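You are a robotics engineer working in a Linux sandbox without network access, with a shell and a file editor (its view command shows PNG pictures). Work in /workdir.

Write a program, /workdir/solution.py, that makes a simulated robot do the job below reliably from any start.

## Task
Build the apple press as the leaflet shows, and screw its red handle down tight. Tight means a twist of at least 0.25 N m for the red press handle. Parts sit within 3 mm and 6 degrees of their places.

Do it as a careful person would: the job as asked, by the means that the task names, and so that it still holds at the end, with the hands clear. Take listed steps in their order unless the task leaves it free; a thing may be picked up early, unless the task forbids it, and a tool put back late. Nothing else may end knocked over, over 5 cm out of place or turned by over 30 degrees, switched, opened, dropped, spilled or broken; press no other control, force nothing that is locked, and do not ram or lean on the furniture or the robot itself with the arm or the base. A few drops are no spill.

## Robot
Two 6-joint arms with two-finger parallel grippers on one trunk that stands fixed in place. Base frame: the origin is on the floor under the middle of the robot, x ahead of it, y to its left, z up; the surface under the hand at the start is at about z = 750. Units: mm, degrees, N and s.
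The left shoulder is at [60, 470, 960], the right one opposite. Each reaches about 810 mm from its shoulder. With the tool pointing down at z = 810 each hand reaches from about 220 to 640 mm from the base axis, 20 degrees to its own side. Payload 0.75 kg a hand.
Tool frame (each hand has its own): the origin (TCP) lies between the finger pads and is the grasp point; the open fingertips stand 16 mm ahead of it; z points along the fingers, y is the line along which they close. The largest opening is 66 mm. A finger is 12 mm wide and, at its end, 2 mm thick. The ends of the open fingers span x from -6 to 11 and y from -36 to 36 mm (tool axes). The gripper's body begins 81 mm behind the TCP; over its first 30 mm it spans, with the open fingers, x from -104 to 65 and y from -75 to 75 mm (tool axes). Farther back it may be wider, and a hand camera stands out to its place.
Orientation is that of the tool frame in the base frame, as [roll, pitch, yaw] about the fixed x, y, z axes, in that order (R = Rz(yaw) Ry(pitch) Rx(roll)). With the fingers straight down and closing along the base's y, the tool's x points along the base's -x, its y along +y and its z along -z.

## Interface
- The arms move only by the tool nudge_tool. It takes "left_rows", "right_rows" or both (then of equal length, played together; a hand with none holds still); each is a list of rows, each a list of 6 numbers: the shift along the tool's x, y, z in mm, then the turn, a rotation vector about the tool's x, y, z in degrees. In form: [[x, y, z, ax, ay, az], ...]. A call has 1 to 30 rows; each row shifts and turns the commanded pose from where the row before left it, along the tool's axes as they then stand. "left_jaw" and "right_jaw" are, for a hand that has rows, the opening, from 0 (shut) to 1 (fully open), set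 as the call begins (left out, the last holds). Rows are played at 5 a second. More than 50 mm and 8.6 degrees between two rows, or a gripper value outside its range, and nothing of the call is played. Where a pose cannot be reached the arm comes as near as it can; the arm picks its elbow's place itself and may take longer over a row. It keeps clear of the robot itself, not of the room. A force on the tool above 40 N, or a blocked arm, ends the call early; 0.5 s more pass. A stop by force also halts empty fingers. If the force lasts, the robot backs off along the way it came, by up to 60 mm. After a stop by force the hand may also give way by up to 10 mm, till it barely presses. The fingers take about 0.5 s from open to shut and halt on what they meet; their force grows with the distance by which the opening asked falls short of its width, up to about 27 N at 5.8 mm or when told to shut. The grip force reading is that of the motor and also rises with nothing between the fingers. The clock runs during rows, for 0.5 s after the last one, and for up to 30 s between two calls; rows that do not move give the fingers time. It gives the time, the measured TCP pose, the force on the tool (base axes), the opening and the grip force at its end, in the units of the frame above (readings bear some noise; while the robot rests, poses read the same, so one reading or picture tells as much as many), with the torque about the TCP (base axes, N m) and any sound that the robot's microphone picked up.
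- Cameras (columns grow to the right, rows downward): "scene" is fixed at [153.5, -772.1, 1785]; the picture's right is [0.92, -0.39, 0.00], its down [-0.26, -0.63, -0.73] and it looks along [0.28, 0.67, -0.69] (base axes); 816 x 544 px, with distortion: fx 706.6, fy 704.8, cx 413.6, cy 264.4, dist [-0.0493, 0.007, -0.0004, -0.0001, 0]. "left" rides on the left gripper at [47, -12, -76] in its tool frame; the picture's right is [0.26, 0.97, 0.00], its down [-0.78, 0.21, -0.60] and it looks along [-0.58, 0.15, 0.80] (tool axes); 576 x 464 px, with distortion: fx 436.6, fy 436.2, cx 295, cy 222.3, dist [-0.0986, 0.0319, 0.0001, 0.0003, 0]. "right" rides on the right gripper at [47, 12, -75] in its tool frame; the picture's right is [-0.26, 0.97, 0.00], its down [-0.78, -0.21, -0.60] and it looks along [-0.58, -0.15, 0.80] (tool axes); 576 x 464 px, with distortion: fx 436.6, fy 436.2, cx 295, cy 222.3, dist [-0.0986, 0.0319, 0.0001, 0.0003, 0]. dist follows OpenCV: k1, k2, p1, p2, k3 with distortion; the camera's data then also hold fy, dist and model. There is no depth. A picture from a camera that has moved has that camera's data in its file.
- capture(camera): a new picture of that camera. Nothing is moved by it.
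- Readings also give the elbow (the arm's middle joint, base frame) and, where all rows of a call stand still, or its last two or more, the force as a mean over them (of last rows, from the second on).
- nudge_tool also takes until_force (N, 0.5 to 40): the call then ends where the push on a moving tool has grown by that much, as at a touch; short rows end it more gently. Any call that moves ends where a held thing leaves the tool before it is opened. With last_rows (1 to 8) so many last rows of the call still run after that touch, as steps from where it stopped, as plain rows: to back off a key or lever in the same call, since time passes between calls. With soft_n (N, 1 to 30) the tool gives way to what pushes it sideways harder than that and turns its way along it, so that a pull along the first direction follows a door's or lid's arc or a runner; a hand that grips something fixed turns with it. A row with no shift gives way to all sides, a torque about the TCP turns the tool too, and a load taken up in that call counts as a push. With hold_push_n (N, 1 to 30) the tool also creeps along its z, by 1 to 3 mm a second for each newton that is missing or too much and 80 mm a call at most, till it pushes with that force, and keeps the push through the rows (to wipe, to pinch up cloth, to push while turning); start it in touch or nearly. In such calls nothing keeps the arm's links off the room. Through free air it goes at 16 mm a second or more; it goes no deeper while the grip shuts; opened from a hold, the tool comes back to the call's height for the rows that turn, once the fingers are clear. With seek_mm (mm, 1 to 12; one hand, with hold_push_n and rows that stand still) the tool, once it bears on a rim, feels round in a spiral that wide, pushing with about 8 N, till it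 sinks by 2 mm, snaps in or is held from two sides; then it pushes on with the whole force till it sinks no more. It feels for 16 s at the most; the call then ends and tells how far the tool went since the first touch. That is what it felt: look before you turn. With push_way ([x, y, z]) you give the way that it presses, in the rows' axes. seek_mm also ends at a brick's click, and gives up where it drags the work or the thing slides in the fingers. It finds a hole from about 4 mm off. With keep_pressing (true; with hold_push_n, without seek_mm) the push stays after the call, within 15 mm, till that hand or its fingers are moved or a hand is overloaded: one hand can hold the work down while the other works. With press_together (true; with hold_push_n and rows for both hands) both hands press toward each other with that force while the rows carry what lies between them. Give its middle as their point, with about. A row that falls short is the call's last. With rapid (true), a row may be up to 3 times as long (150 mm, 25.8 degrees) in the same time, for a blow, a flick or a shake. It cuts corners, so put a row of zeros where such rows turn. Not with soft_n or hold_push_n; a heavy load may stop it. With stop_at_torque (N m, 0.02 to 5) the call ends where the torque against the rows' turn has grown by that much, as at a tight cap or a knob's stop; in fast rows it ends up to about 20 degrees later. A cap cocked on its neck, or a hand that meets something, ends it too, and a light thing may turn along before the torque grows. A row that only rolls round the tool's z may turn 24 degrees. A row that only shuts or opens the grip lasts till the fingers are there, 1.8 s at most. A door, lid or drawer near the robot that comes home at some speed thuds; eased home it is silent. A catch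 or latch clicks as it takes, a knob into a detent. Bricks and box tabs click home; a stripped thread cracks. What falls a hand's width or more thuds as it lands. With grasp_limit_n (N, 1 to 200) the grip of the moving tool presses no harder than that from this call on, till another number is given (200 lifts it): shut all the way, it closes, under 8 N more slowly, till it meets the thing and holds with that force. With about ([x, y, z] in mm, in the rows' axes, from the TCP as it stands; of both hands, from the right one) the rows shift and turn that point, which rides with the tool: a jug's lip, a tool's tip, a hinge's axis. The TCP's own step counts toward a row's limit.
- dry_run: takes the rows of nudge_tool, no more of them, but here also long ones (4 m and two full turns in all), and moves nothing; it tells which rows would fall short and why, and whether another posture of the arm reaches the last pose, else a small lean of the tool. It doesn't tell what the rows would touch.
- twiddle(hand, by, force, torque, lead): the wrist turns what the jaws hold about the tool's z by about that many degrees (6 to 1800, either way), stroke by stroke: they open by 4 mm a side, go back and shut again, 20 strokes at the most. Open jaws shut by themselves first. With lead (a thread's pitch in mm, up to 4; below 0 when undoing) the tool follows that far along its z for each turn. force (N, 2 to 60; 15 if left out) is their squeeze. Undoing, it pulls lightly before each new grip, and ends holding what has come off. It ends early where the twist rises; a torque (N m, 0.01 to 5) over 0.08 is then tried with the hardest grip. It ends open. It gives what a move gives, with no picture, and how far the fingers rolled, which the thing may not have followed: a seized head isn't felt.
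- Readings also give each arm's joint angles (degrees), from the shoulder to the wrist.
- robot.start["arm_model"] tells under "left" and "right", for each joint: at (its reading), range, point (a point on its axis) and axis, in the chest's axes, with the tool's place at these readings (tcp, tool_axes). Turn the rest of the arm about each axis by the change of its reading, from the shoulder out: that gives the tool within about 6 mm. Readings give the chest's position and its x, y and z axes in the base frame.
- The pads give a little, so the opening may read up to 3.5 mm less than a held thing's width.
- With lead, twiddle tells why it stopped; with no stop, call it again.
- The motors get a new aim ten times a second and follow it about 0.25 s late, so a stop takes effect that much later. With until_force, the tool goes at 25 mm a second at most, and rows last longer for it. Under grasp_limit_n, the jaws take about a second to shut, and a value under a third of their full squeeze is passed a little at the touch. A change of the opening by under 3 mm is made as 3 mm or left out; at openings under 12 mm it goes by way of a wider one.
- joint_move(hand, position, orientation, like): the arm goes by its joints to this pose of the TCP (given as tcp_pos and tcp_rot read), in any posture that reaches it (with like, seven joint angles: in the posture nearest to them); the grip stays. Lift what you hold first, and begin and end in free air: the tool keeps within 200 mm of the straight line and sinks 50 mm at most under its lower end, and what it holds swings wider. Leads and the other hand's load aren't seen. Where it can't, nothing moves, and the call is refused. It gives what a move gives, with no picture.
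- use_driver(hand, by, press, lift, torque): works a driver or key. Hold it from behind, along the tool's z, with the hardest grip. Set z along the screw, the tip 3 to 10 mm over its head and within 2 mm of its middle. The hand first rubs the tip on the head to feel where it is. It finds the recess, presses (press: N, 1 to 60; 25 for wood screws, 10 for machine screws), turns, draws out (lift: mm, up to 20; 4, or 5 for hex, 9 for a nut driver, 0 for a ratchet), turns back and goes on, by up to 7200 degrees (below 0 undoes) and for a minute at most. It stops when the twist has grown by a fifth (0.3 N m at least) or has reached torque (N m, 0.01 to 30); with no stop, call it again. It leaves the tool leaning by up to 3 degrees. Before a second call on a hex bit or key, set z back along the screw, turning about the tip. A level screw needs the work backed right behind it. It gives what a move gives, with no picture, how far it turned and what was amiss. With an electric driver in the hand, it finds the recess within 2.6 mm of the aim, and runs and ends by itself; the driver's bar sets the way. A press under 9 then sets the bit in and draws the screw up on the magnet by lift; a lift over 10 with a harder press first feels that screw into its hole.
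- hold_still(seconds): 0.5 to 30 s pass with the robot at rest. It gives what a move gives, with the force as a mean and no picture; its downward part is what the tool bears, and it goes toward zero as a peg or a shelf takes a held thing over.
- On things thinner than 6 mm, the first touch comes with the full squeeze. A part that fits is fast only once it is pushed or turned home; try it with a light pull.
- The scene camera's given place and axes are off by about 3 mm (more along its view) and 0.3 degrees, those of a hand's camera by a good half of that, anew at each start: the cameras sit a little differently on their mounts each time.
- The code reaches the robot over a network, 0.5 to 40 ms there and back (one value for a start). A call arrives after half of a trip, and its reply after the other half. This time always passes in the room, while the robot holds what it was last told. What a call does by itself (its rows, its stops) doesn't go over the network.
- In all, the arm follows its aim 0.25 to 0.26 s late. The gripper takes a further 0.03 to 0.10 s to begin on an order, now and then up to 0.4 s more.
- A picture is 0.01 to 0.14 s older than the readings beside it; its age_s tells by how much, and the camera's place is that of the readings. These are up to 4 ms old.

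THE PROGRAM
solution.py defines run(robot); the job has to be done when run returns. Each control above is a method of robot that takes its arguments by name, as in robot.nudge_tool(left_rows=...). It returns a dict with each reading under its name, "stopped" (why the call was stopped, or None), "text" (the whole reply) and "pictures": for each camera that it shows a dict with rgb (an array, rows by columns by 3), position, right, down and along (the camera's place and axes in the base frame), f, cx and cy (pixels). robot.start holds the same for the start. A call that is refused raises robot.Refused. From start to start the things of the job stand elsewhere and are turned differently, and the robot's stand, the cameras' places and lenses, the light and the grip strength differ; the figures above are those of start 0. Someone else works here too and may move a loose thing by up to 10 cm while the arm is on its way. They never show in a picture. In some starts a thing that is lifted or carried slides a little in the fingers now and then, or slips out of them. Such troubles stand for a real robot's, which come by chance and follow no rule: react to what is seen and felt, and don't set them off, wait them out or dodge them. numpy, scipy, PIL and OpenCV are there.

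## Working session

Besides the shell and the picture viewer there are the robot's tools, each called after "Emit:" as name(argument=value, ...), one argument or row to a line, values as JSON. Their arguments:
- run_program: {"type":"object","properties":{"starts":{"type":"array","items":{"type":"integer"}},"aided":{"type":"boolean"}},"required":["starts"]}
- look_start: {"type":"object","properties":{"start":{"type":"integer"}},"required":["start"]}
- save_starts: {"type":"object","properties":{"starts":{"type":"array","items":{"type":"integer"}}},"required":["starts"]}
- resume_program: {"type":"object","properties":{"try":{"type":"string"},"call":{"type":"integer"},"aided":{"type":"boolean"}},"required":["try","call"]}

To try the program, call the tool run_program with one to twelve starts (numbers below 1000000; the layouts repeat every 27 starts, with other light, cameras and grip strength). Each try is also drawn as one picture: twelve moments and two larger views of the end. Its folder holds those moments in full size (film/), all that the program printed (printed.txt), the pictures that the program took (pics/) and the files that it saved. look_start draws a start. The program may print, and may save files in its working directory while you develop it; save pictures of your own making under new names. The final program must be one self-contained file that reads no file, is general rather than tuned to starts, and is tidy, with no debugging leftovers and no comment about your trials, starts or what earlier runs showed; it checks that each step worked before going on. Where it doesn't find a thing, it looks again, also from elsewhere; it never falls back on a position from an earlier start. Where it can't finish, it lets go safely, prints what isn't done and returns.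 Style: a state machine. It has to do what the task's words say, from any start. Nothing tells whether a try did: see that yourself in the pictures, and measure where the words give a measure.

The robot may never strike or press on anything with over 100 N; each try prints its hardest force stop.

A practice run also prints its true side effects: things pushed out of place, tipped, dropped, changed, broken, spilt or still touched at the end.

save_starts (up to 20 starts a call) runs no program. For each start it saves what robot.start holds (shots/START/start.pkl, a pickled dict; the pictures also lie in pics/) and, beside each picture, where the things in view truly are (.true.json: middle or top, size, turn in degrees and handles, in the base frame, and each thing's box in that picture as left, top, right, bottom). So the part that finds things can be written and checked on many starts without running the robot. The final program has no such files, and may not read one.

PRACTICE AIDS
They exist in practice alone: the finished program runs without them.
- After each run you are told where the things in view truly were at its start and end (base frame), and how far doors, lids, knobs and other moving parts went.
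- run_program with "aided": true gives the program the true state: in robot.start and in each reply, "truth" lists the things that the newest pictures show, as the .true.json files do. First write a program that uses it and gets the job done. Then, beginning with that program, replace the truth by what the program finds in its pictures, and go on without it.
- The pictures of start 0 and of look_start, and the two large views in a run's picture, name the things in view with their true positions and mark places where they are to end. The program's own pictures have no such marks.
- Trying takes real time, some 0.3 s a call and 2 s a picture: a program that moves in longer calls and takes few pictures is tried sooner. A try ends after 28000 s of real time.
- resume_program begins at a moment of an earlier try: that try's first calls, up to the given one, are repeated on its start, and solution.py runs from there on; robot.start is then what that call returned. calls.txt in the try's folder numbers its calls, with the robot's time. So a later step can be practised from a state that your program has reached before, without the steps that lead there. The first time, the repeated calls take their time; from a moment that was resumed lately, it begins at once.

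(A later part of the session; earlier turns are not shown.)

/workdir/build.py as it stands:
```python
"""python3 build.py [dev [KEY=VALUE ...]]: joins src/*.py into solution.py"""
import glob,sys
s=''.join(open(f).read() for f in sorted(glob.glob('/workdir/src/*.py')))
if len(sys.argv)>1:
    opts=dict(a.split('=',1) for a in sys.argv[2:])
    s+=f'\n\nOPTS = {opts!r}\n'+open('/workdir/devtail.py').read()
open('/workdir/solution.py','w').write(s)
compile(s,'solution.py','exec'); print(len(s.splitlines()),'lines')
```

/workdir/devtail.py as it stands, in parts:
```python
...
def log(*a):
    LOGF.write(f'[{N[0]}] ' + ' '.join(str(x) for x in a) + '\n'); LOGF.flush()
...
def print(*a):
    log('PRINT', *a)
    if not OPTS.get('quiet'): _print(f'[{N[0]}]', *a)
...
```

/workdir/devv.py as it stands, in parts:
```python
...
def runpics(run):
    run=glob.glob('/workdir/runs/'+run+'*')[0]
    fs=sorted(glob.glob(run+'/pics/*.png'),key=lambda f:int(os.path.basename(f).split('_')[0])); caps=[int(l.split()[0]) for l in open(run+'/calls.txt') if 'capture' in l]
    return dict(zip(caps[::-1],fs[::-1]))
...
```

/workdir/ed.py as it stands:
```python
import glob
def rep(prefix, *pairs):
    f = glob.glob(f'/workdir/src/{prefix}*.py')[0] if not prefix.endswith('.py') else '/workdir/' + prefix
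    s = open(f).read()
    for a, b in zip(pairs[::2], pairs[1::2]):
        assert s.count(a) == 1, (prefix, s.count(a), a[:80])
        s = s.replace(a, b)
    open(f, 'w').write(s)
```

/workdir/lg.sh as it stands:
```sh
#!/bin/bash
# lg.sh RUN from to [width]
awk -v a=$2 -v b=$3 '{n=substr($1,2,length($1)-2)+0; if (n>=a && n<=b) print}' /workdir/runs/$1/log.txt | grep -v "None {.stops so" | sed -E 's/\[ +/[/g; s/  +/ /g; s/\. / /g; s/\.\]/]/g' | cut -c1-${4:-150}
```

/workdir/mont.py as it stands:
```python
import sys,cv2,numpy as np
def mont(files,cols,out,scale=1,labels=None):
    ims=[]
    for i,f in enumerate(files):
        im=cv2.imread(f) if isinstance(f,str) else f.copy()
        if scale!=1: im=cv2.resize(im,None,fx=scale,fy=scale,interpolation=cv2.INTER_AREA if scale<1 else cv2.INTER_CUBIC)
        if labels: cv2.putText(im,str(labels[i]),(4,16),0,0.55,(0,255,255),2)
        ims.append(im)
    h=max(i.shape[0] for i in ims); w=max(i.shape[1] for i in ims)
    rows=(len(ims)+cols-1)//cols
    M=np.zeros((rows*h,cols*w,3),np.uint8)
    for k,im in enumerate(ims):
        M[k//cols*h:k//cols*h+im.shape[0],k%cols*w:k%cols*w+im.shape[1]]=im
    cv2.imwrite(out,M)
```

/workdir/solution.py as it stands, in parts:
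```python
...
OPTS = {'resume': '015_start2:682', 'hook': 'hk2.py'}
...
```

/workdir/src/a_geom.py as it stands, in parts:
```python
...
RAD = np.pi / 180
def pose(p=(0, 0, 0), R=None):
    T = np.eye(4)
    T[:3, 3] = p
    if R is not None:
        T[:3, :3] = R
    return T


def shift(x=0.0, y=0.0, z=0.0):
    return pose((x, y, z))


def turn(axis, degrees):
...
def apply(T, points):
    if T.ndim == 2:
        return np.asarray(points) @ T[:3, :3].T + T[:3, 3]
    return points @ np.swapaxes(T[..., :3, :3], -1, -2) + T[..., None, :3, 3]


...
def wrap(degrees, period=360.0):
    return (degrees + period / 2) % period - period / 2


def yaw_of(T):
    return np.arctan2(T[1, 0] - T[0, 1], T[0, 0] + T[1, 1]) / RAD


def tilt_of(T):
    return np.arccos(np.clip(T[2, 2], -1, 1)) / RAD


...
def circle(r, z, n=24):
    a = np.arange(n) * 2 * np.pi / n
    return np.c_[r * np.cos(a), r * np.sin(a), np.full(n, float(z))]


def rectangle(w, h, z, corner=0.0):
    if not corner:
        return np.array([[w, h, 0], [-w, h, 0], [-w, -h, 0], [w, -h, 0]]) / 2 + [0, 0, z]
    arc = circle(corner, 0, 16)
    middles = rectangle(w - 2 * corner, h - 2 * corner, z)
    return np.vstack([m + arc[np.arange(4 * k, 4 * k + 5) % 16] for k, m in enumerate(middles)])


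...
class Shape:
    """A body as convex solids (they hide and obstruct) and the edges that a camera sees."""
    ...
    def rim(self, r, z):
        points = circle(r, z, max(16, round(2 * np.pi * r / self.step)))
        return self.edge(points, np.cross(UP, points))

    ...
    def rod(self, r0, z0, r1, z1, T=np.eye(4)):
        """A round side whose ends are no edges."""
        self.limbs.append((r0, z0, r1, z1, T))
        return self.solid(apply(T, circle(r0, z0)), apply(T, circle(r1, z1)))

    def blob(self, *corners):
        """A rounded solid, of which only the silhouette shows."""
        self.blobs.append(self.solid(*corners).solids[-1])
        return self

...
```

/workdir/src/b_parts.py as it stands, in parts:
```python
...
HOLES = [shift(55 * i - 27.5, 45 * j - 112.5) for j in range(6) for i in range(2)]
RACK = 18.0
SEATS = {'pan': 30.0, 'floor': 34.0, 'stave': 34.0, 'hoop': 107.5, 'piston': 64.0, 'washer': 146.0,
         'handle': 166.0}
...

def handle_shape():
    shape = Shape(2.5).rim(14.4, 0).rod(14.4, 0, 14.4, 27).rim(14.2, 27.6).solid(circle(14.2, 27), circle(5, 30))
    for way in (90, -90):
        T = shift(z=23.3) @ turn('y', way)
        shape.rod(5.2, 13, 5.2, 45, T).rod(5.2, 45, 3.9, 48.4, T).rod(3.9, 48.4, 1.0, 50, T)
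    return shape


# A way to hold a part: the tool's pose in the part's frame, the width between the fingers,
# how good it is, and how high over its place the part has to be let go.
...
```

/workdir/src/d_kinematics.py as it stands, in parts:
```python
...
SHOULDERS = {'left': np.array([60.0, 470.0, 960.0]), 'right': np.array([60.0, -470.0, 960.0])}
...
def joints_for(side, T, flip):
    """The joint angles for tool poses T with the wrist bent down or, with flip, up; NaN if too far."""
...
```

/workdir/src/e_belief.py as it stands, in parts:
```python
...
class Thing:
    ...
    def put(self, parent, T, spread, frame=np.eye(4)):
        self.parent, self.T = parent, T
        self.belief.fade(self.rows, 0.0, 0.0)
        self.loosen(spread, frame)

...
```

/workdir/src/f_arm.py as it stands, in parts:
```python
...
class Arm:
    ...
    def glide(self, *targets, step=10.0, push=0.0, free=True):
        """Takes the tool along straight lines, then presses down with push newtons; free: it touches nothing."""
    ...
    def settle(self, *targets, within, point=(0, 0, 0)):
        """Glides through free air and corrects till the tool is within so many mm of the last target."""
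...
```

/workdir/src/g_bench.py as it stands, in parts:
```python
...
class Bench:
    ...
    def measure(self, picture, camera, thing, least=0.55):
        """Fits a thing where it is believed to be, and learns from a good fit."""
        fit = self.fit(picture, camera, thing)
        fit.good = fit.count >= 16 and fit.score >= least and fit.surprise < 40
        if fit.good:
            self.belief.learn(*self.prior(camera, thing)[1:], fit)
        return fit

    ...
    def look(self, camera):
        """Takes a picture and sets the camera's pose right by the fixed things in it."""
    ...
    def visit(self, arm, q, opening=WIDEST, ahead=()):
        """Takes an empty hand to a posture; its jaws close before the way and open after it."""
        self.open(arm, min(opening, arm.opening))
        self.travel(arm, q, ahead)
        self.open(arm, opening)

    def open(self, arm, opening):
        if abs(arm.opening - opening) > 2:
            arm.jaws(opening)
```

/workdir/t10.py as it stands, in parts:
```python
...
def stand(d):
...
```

```bash
cd /workdir && cat > p3.py <<'E'
from ed import rep
s=open('src/b_parts.py').read(); a=s.index('def handle_shape'); b=s.index('# A way to hold')
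s=s[:a]+'''def handle_shape():
    dome = [circle(14.45 * np.cos(a * RAD), 28.2 + 3.5 * np.sin(a * RAD)) for a in (-30, 0, 30, 55, 75)]
    ends = [rectangle(w, w, way * x, w / 2 - 2) for way in (1, -1) for w, x in ((12, 46), (9.7, 48.8), (4.8, 50))]
    bar = apply(shift(z=BAR) @ turn('y', 90), np.vstack(ends))
    return Shape(2.5).rim(14.4, 0).rod(14.4, 0, 14.4, 28.2).blob(*dome).blob(bar)


'''+s[b:]
s=s.replace("RACK = 18.0\n","RACK, BAR = 18.0, 23.2\n")
open('src/b_parts.py','w').write(s)
E
python3 p3.py; cat > hk3.py <<'E'
b=job.bench; arm=b.left; h=b.handle
def H(): return inv(b.stand.pose())@h.pose()
def base(lean,z):
    at=apply(b.stand.pose(),(0,0,z+BAR)); d=at-SHOULDERS['left']
    return pose(at)@turn('z',np.arctan2(d[1],d[0])/RAD)@turn('y',180-lean)@shift(z=-2+35*np.sin(lean*RAD))
def see():
    for cam in (b.right.camera,arm.camera):
        b.measure(b.look(cam),cam,h)
        log('handle',cam.name,H()[:3,3].round(1),round(tilt_of(H()),1),round(yaw_of(H()),1))
lean=12
h.put(b.stand,H(),(0.3,0.3,1,1,1,3))
def beta(F):
    v=F[:3,:3].T@h.pose()[:3,0]; return np.arctan2(v[1],v[0])/RAD
def turned(deg):
    h.put(b.stand,shift(z=H()[2,3]-3*deg/360)@turn('z',yaw_of(H())-deg),(0.3,0.3,1,1,1,8))
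def report(tag):
    r=robot.last; t=np.array(r['left_wrist_torque'])@arm.pose()[:3,2]
    log(tag,'q6',arm.read[5].round(1),'lag',None if arm.order is None else (arm.order[5]-arm.read[5]).round(2),'tq',t.round(2),'F',r['left_wrist_force'])
LIFTF=42
first=True; over=False
for k in range(14):
    F=base(lean,H()[2,3]); r0=wrap(beta(F)+25+60,180)-60
    up=F@turn('z',r0)@shift(z=-LIFTF)
    if first:
        arm.glide(shift(z=15)@arm.pose()); b.visit(arm,joints_for('left',up,False)); first=False
    else: arm.glide(up)
    see()
    F=base(lean,H()[2,3]); r0+=wrap(beta(F)+25-r0,180)
    arm.settle(F@turn('z',r0)@shift(z=-LIFTF),F@turn('z',r0),within=2)
    if H()[2,3]>158.3:
        arm.glide(*[F@turn('z',r) for r in np.linspace(r0,120,4)[1:]],free=False); report('stroke'); r=120
    else:
        for r in np.arange(r0+25,121,4):
            st=arm.glide(F@turn('z',r),free=False); report('step')
            if st or arm.order[5]-arm.read[5]>float(OPTS.get('most',12)): over=True; break
    turned(arm.q[5]-r0-35)
    arm.glide(F@turn('z',r-25),F@turn('z',r-25)@shift(z=-LIFTF))
    if over: break
see()
E
python3 build.py dev resume=018_start2:722 hook=hk3.py
```

```text
1887 lines
```

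Emit:
resume_program(
  try="018_start2",
  call=722,
)

```text
start 2: the program ran to its end; ended at 1027 s after 10 calls; force stops 0; side effects: none; picture: runs/019_start2/film.png
truly, at the start (base frame, mm): steel juice pan middle [612.0, 459.0, 772.0], turned -108.0 degrees; black slotted floor middle [386.0, 516.0, 777.0], turned 156.0 degrees; beech stave middle [363.0, 28.0, 807.0], turned 0.0 degrees; beech stave middle [363.0, -17.0, 807.0], turned 0.0 degrees; beech stave middle [363.0, -62.0, 807.0], turned 0.0 degrees; beech stave middle [363.0, -107.0, 807.0], turned 0.0 degrees; beech stave middle [363.0, -152.0, 807.0], turned 0.0 degrees; beech stave middle [363.0, -197.0, 807.0], turned 0.0 degrees; beech stave middle [418.0, 28.0, 807.0], turned 0.0 degrees; beech stave middle [418.0, -17.0, 807.0], turned 0.0 degrees; beech stave middle [418.0, -62.0, 807.0], turned 0.0 degrees; beech stave middle [418.0, -107.0, 807.0], turned 0.0 degrees; beech stave middle [418.0, -152.0, 807.0], turned 0.0 degrees; beech stave middle [418.0, -197.0, 807.0], turned 0.0 degrees; steel hoop middle [510.0, -40.0, 771.0], turned 83.0 degrees; green press piston middle [550.0, -190.0, 803.0], turned -153.0 degrees
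truly, at the end (base frame, mm): steel juice pan middle [519.0, 181.0, 802.0], turned -92.0 degrees; black slotted floor middle [533.0, 180.0, 811.0], turned 178.0 degrees; beech stave middle [531.0, 128.0, 841.0], turned 88.0 degrees; beech stave middle [577.0, 152.0, 841.0], turned -32.0 degrees; beech stave middle [585.0, 178.0, 841.0], turned -2.0 degrees; beech stave middle [561.0, 224.0, 841.0], turned 58.0 degrees; beech stave middle [535.0, 232.0, 841.0], turned 87.0 degrees; beech stave middle [489.0, 208.0, 841.0], turned -32.0 degrees; beech stave middle [579.0, 204.0, 841.0], turned 27.0 degrees; beech stave middle [557.0, 134.0, 841.0], turned 118.0 degrees; beech stave middle [505.0, 136.0, 841.0], turned 58.0 degrees; beech stave middle [487.0, 156.0, 841.0], turned 28.0 degrees; beech stave middle [481.0, 182.0, 841.0], turned -2.0 degrees; beech stave middle [509.0, 226.0, 841.0], turned -62.0 degrees; steel hoop middle [532.0, 180.0, 879.0], turned 108.0 degrees; green press piston middle [532.0, 180.0, 867.0], turned -123.0 degrees
Traceback (most recent call last):
  File "solution.py", line 1882, in run
    g = dict(globals(), job=job, b=job.bench, robot=job.bench.robot); exec(open('/workdir/' + OPTS['hook']).read(), g)
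                                                                      ~~~~^^^^^^^^^^^^^^^^^^^^^^^^^^^^^^^^^^^^^^^^^^^^
  File "<string>", line 26, in <module>
  File "solution.py", line 1823, in glide
    r = _glide(s, *t, **k); d = twist(inv(t[-1]) @ s.pose()); R = t[-1][:3, :3]
  File "solution.py", line 942, in glide
    raise Trouble(f'the {self.side} arm cannot follow a straight line here')
<run_path>.Trouble: the left arm cannot follow a straight line here

seated 17 troubles 2 real 35 cpu 1
```

```bash
cd /workdir && python3 - <<'E'
from ed import rep
rep('hk3.py', "else: arm.glide(up)", "else: arm.glide(*[F@turn('z',x)@shift(z=-LIFTF) for x in np.linspace(r-25,r0,4)[1:]])")
E
./lg.sh 019_start2 720 740; python3 build.py dev resume=018_start2:722 hook=hk3.py
```

```text
[723] glide l miss [-0.3 0.4 0 ] [-0 0.1 0.2] F [0 1 -2] w34.4
[724] swing l [-31 31 59 -0 78 6] miss [-0 -0.3 0.5 0.4 -0.5 -0 ] w34.4
[725] jaws l 66.0 -> 66.0
[727] see r pan n266 s0.90 u1 d415 OK off [0.2 0.1 0 -0.1 0 -0 ] sd [0.3 0.6 0.7 0.3 0.2 0.2]
[727] see r floor n210 s0.76 u1 d411 OK off [-0.5 0.1 0.6 -0 -0 -0 ] sd [0.6 0.3 0.6 0.2 0.3 0.2]
[727] see r handle n110 s0.94 u2 d305 OK off [-0.2 -0.4 -1.1 -0.3 -0.1 2.1] sd [0.4 0.6 1.1 1 1 3 ]
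[727] handle right [-0.5 -0.4 166.5] 0.3 169.1
[729] see l handle n100 s0.87 u2 d141 OK off [0.1 -0.3 -0.5 0.2 0 -0.4] sd [0.5 0.5 0.6 0.6 0.5 0.6]
[729] handle left [-0.5 -0.3 166.3] 0.5 168.9
[730] glide l miss [-0.6 -0.5 -1 ] [0 0.3 0.4] F [2 -1 2] w66.0
[731] glide l miss [-1.5 -1.7 1 ] [0.1 -0.1 -0.2] F [5 -4 -1] w66.0
[731] stroke q6 114.4 lag 0.35 tq -0.09 F [5.0, -4.4, -1.1]
[732] glide l miss [-0.9 -1 1.9] [-0 -0 -0.3] F [1 -2 -2] w66.0
1887 lines
```

Emit:
resume_program(
  try="018_start2",
  call=722,
)

```text
start 2: the program ran to its end; ended at 1412 s after 273 calls; force stops 0; side effects: none; picture: runs/020_start2/film.png
truly, at the start (base frame, mm): steel juice pan middle [612.0, 459.0, 772.0], turned -108.0 degrees; black slotted floor middle [386.0, 516.0, 777.0], turned 156.0 degrees; beech stave middle [363.0, 28.0, 807.0], turned 0.0 degrees; beech stave middle [363.0, -17.0, 807.0], turned 0.0 degrees; beech stave middle [363.0, -62.0, 807.0], turned 0.0 degrees; beech stave middle [363.0, -107.0, 807.0], turned 0.0 degrees; beech stave middle [363.0, -152.0, 807.0], turned 0.0 degrees; beech stave middle [363.0, -197.0, 807.0], turned 0.0 degrees; beech stave middle [418.0, 28.0, 807.0], turned 0.0 degrees; beech stave middle [418.0, -17.0, 807.0], turned 0.0 degrees; beech stave middle [418.0, -62.0, 807.0], turned 0.0 degrees; beech stave middle [418.0, -107.0, 807.0], turned 0.0 degrees; beech stave middle [418.0, -152.0, 807.0], turned 0.0 degrees; beech stave middle [418.0, -197.0, 807.0], turned 0.0 degrees; steel hoop middle [510.0, -40.0, 771.0], turned 83.0 degrees; green press piston middle [550.0, -190.0, 803.0], turned -153.0 degrees
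truly, at the end (base frame, mm): steel juice pan middle [520.0, 182.0, 802.0], turned -92.0 degrees; black slotted floor middle [534.0, 181.0, 811.0], turned 177.0 degrees; beech stave middle [531.0, 129.0, 841.0], turned 87.0 degrees; beech stave middle [577.0, 152.0, 841.0], turned -33.0 degrees; beech stave middle [586.0, 178.0, 841.0], turned -3.0 degrees; beech stave middle [562.0, 224.0, 841.0], turned 57.0 degrees; beech stave middle [537.0, 233.0, 841.0], turned 87.0 degrees; beech stave middle [490.0, 209.0, 841.0], turned -33.0 degrees; beech stave middle [580.0, 204.0, 841.0], turned 27.0 degrees; beech stave middle [557.0, 135.0, 841.0], turned 117.0 degrees; beech stave middle [505.0, 137.0, 841.0], turned 57.0 degrees; beech stave middle [487.0, 157.0, 841.0], turned 27.0 degrees; beech stave middle [482.0, 184.0, 841.0], turned -3.0 degrees; beech stave middle [510.0, 227.0, 841.0], turned -63.0 degrees; steel hoop middle [533.0, 181.0, 879.0], turned 107.0 degrees; green press piston middle [533.0, 181.0, 867.0], turned -124.0 degrees
seated 17 troubles 2 real 1102 cpu 11
```

```bash
cd /workdir && ./lg.sh 020_start2 720 1000 130 | grep -E "handle (right|left)|stroke|REPLY|see . handle.*BAD" | head -70; ./lg.sh 020_start2 720 1000 130 | grep step | awk '{printf "%s:%s/%s  ", $4,$6,$8; if (NR%10==0) print ""}'
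```

```text
[727] handle right [-0.4 -0.4 166.5] 0.3 169.2
[729] handle left [-0.4 -0.4 166.3] 0.5 168.8
[731] stroke q6 114.3 lag 0.41 tq -0.01 F [-3.5, 1.2, 0.0]
[735] handle right [-0.1 -0 165.7] 0.4 88.0
[737] handle left [-0.2 -0.1 165.7] 0.4 88.0
[740] stroke q6 114.3 lag 0.5 tq -0.07 F [-2.4, 0.5, -0.3]
[745] handle right [-0.1 0.1 164.9] 0.3 -89.4
[747] handle left [-0.2 0 164.9] 0.3 -89.5
[750] stroke q6 114.0 lag 0.63 tq -0.06 F [-2.8, 1.7, 0.5]
[755] handle right [-0.1 0 164 ] 0.3 91.3
[757] handle left [-0.1 0 164 ] 0.3 91.3
[760] stroke q6 114.2 lag 0.32 tq -0.02 F [-2.8, 2.5, -1.2]
[765] handle right [-0.1 0 163 ] 0.1 -89.4
[767] handle left [-0.2 -0 163.1] 0.1 -89.5
[770] stroke q6 114.6 lag 0.1 tq -0.06 F [-2.4, 2.0, -0.4]
[775] handle right [-0.1 -0 162 ] 0.2 90.3
[777] handle left [-0.1 -0 162.1] 0.3 90.2
[780] stroke q6 114.2 lag 0.33 tq -0.01 F [-1.5, 1.3, -0.5]
[785] handle right [0.1 0 161.2] 0.6 -89.3
[787] handle left [-0 -0.1 161.3] 0.3 -89.4
[790] stroke q6 114.2 lag 0.38 tq -0.1 F [-0.4, -1.6, -2.3]
[795] handle right [0.1 -0 160.4] 0.7 91.9
[797] handle left [-0 -0 160.5] 0.3 91.8
[800] stroke q6 113.9 lag 0.63 tq -0.06 F [-2.5, 1.2, 0.1]
[805] handle right [0.1 0 159.4] 0.5 -89.1
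[807] handle left [-0 -0.1 159.5] 0.3 -89.1
[810] stroke q6 113.8 lag 0.64 tq -0.03 F [-1.0, 0.0, 0.5]
[815] handle right [-0 0.1 158.5] 0.2 89.1
[817] handle left [-0.1 -0 158.7] 0.3 89.1
[820] stroke q6 114.1 lag 0.53 tq -0.03 F [-0.7, -0.5, 1.1]
[825] handle right [-0 0.1 157.7] 0.4 -89.6
[827] handle left [-0.1 0.1 157.8] 0.3 -89.6
[882] handle right [-0.1 0.1 156.9] 0.3 91.3
[884] handle left [-0.1 0.1 157 ] 0.3 91.3
[939] handle right [0 0 155.9] 0.5 -89.2
[941] handle left [-0.1 0 156.1] 0.3 -89.3
[989] REPLY nudge_tool stopped in row 4 (left hand): the arm was blocked (hand on something outside); the commanded pose is now th
[993] handle right [0.2 0 155.6] 0.7 116.4
[995] handle left [0.2 0.3 155.3] 0.5 116.4
-76.7:-0.02/0.02  -72.7:0.01/0.0  -68.9:0.19/-0.02  -64.7:-0.0/-0.0  -60.9:0.18/-0.06  -57.1:0.42/-0.03  -53.1:0.38/-0.06  -49.0:0.27/-0.03  -45.3:0.58/-0.03  -40.8:0.09/-0.0  
-37.0:0.27/-0.01  -33.2:0.47/-0.06  -29.1:0.38/-0.06  -25.0:0.27/-0.01  -21.4:0.68/-0.1  -16.9:0.16/-0.03  -12.8:0.05/-0.04  -9.0:0.23/-0.06  -5.4:0.64/-0.06  -1.1:0.27/-0.01  
3.1:0.1/-0.05  6.8:0.38/-0.01  11.1:0.12/-0.02  15.0:0.2/-0.07  19.1:0.09/-0.03  22.9:0.32/-0.05  26.9:0.29/-0.07  31.0:0.18/-0.02  34.9:0.31/-0.06  38.9:0.28/-0.04  
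42.8:0.38/-0.02  47.1:0.08/-0.07  50.9:0.28/-0.04  55.2:0.01/-0.03  59.0:0.18/-0.06  62.6:0.51/-0.02  66.7:0.44/-0.04  71.1:0.09/-0.03  74.9:0.26/-0.03  79.2:-0.04/-0.03  
83.0:0.15/-0.06  87.1:0.06/-0.07  90.8:0.34/-0.06  94.8:0.34/-0.06  98.7:0.47/-0.08  103.0:0.14/-0.04  106.9:0.27/-0.1  110.8:0.39/-0.09  115.0:0.15/-0.05  -77.3:-0.27/0.0  
-73.8:0.21/-0.03  -69.4:-0.17/-0.03  -65.8:0.22/-0.11  -62.0:0.42/-0.06  -57.6:-0.01/-0.05  -53.6:0.02/-0.01  -50.0:0.4/-0.08  -45.7:0.1/-0.01  -41.6:-0.06/0.03  -37.6:0.03/-0.05  
-33.8:0.19/-0.1  -29.6:0.01/-0.03  -26.2:0.52/-0.07  -21.7:0.03/-0.04  -17.8:0.15/-0.05  -13.9:0.27/-0.05  -9.8:0.1/-0.01  -5.7:0.05/-0.04  -1.9:0.27/-0.03  2.4:-0.04/-0.02  
6.3:0.03/-0.06  10.2:0.16/-0.03  14.1:0.23/-0.03  18.2:0.06/-0.06  22.3:0.01/-0.02  26.3:-0.02/-0.03  30.2:0.13/-0.06  34.3:0.0/-0.05  38.3:0.01/0.0  42.3:0.01/-0.03  
46.3:0.01/-0.01  50.1:0.18/-0.04  54.1:0.2/-0.07  58.3:0.03/-0.05  62.0:0.29/-0.05  66.4:-0.11/-0.03  70.2:0.1/-0.04  74.1:0.21/-0.02  78.4:-0.18/-0.02  82.3:-0.03/-0.03  
85.9:0.39/-0.09  90.4:-0.11/-0.04  94.5:-0.21/-0.02  98.1:0.18/-0.02  102.3:-0.01/-0.08  106.1:0.2/-0.07  110.3:-0.02/-0.05  114.2:0.06/-0.02  -76.6:-0.61/0.02  -73.1:-0.13/-0.01  
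-69.1:-0.18/-0.04  -65.2:-0.01/-0.02  -61.4:0.21/-0.07  -57.2:-0.01/-0.01  -53.5:0.31/-0.05  -49.3:0.1/-0.01  -45.3:0.09/-0.03  -41.2:-0.03/-0.07  -36.9:-0.33/0.01  -33.4:0.14/-0.05  
-29.4:0.14/-0.05  -25.4:0.15/-0.08  -21.6:0.34/-0.04  -17.4:0.15/-0.03  -13.5:0.22/-0.07  -9.3:0.03/-0.05  -5.4:0.12/-0.11  -1.6:0.32/-0.07  2.7:0.0/-0.03  7.0:-0.33/-0.01  
10.3:0.39/-0.07  14.8:-0.09/-0.04  18.4:0.31/-0.06  22.6:0.09/-0.01  26.8:-0.13/-0.05  30.4:0.28/-0.03  34.6:0.09/0.0  38.5:0.18/-0.09  42.3:0.38/-0.1  45.7:0.99/-0.19  
49.4:1.29/-0.25  53.3:1.38/-0.26  56.9:1.78/-0.36  60.2:2.46/-0.43  63.9:2.7/-0.5  66.9:3.72/-0.6  70.3:4.38/-0.72  73.1:5.53/-0.85  76.2:6.49/-1.05  78.9:7.75/-1.2  
81.9:8.69/-1.41  84.8:9.85/-1.53  87.6:11.0/-1.75  90.4:None/-0.01  
```

```bash
cd /workdir
./lg.sh 015_start2 584 682 130 | grep -E "==|move|found" | head -40; python3 - <<'E'
from devv import *
P=runpics('015_start2'); print([(n,os.path.basename(f)[4:5]) for n,f in sorted(P.items()) if n>540])
E
ls runs/015_start2/film
```

```text
[584] == choose seated 15 t 817.6
[584] == inspect seated 15 t 817.6
[587] found r piston n227 s0.80 [552 -189.6 762.5] yaw 0.1 tilt 0.2
[587] == plan seated 15 t 821.2
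[587] move right piston at [552 -190 763] w25.7 lean 0 merit 5.2 final False to [392 -18 781] [30 51 51 0 78 -120] [54 49 52 -0 79
[587] == approach seated 15 t 821.2
[591] == grasp seated 15 t 832.5
[596] == carry seated 15 t 839.8
[601] == align seated 15 t 847.6
[605] == lower seated 15 t 850.8
[611] == release seated 15 t 857.0
[614] == check seated 15 t 862.0
[616] == plan seated 15 t 863.1
[616] move left piston at [391 -18 781] w25.7 lean 12 merit 7.7 final True to [535 180 826] [-57 47 57 3 66 -13] [-32 36 68 1 65 -
[616] == approach seated 15 t 863.1
[620] == grasp seated 15 t 871.1
[625] == carry seated 15 t 878.4
[630] == align seated 15 t 888.6
[633] == lower seated 15 t 891.0
[638] == release seated 15 t 899.1
[641] == check seated 15 t 903.5
[643] == choose seated 16 t 904.5
[643] == inspect seated 16 t 904.5
[649] found l washer n81 s0.84 [420.3 185.8 762 ] yaw -9.1 tilt 0.1
[649] == plan seated 16 t 911.5
[649] move left washer at [420 186 762] w32 lean 22 merit 3.5 final True to [535 180 908] [-48 33 103 32 41 87] [-39 37 63 22 73 1
[649] == approach seated 16 t 911.5
[654] == grasp seated 16 t 920.2
[663] == carry seated 16 t 931.1
[669] == align seated 16 t 944.2
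[671] == recover seated 16 t 945.2
[671] == carry seated 16 t 945.2
[672] == align seated 16 t 949.1
[675] == lower seated 16 t 951.8
[677] == release seated 16 t 955.1
[680] == check seated 16 t 959.5
[(548, 'r'), (551, 'r'), (558, 'l'), (569, 'r'), (573, 'r'), (580, 'r'), (583, 'r'), (587, 'r'), (599, 'l'), (612, 'l'), (616, 'l'), (628, 'r'), (639, 'r'), (645, 'l'), (650, 'l'), (667, 'r'), (670, 'r'), (678, 'r')]
00_0s.png
01_38s.png
02_81s.png
03_119s.png
04_169s.png
05_234s.png
06_326s.png
07_448s.png
08_615s.png
09_719s.png
10_842s.png
11_961s.png
```

```bash
cd /workdir && python3 - <<'E'
from devv import *
P=runpics('015_start2')
ims=[cv2.imread(P[n]) for n in (645,650,667,678)]
F='runs/015_start2/film/'
ims+=[cv2.resize(cv2.imread(F+f)[100:500,150:647],(576,464)) for f in ('10_842s.png','11_961s.png')]
mont([np.clip(i*1.3,0,255).astype(np.uint8) for i in ims],3,'v/a.png',0.8)
E
./lg.sh 015_start2 649 669 130
```

```text
[649] see l pan n192 s0.77 u3 d276 OK off [-0.3 0.5 -0.3 0.1 0.2 0 ] sd [0.6 0.6 0.6 0.2 0.3 0.2]
[649] see l floor n117 s0.61 u7 d275 BAD off [0.1 -0.3 -0.4 -0.5 -0.2 -0.1] sd [0.3 0.5 0.4 0.2 0.2 0.2]
[649] see l stand n162 s0.53 u9 d287 BAD off [0.2 -0.7 0.1 -0.4 0.1 -0.5] sd [0.6 0.4 0.4 0.2 0.2 0.2]
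[649] found l washer n81 s0.84 [420.3 185.8 762 ] yaw -9.1 tilt 0.1
[649] == plan seated 16 t 911.5
[649] move left washer at [420 186 762] w32 lean 22 merit 3.5 final True to [535 180 908] [-48 33 103 32 41 87] [-39 37 63 22 73 1
[649] == approach seated 16 t 911.5
[650] swing l [-58 30 83 19 86 -53] miss [0 -0.4 0.2 0.1 -0.4 -0.3] w65.7
[651] swing l [-50 19 100 25 56 96] miss [-0.2 0.1 -0 0.1 0 -0.1] w65.7
[652] swing l [-50 27 104 29 46 89] miss [-0.1 0 -0.1 -0.2 0.3 0.2] w65.7
[654] see l washer n63 s0.95 u1 d146 OK off [0.2 0.4 0.1 0 -0 -0 ] sd [0.5 0.5 0.5 0.3 0.3 8 ]
[654] == grasp seated 16 t 920.2
[655] jaws l 52.0 -> 51.5
[656] glide l miss [0.6 0.2 -1.5] [-0 0.2 -0.1] F [-3 2 1] w51.5
[657] glide l miss [2.8 0.9 1.4] [-0.2 -0.3 0.5] F [-2 3 5] w51.5
[658] glide l miss [2.5 0.6 1.3] [-0.3 -0.4 0.7] F [0 0 5] w51.5
[659] glide l miss [2.7 -0.2 0.9] [-0.7 -0.4 0.7] F [3 0 8] w51.5
[660] glide l miss [2.2 1.2 0.3] [-0.3 -0.4 0.5] F [4 0 8] w51.5
[661] glide l miss [0.7 2.9 0.2] [0.2 0.1 0.4] F [4 0 4] w51.8
[662] jaws l 0.0 -> 30.7
[663] glide l miss [-6.8 -3.1 -5.4] [1.1 0.9 -1.9] F [1 -2 -9] w30.7
[663] == carry seated 16 t 931.1
[664] swing r [30 -55 145 -101 -38 -121] miss [-0.1 0.2 -0.2 0.8 -0.5 -1.2] w65.7
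[665] swing l [-52 20 101 26 55 95] miss [-0.9 -0.5 0.2 0.1 0.1 0.3] w30.4
[666] swing l [-50 13 89 22 72 106] miss [-0.1 -0.3 0.3 0.2 -0.2 0.2] w30.4
[667] swing l [-39 36 56 21 81 108] miss [0.2 0.1 -0 -0.4 0.2 0.4] w30.4
[668] swing r [31 -8 88 77 45 128] miss [0 -0 0.1 0.2 -0.3 -0.2] w65.7
[669] swing r [31 51 41 77 45 128] miss [0.3 0.2 -0.4 -0.3 0 0.6] w65.7
[669] == align seated 16 t 944.2
```

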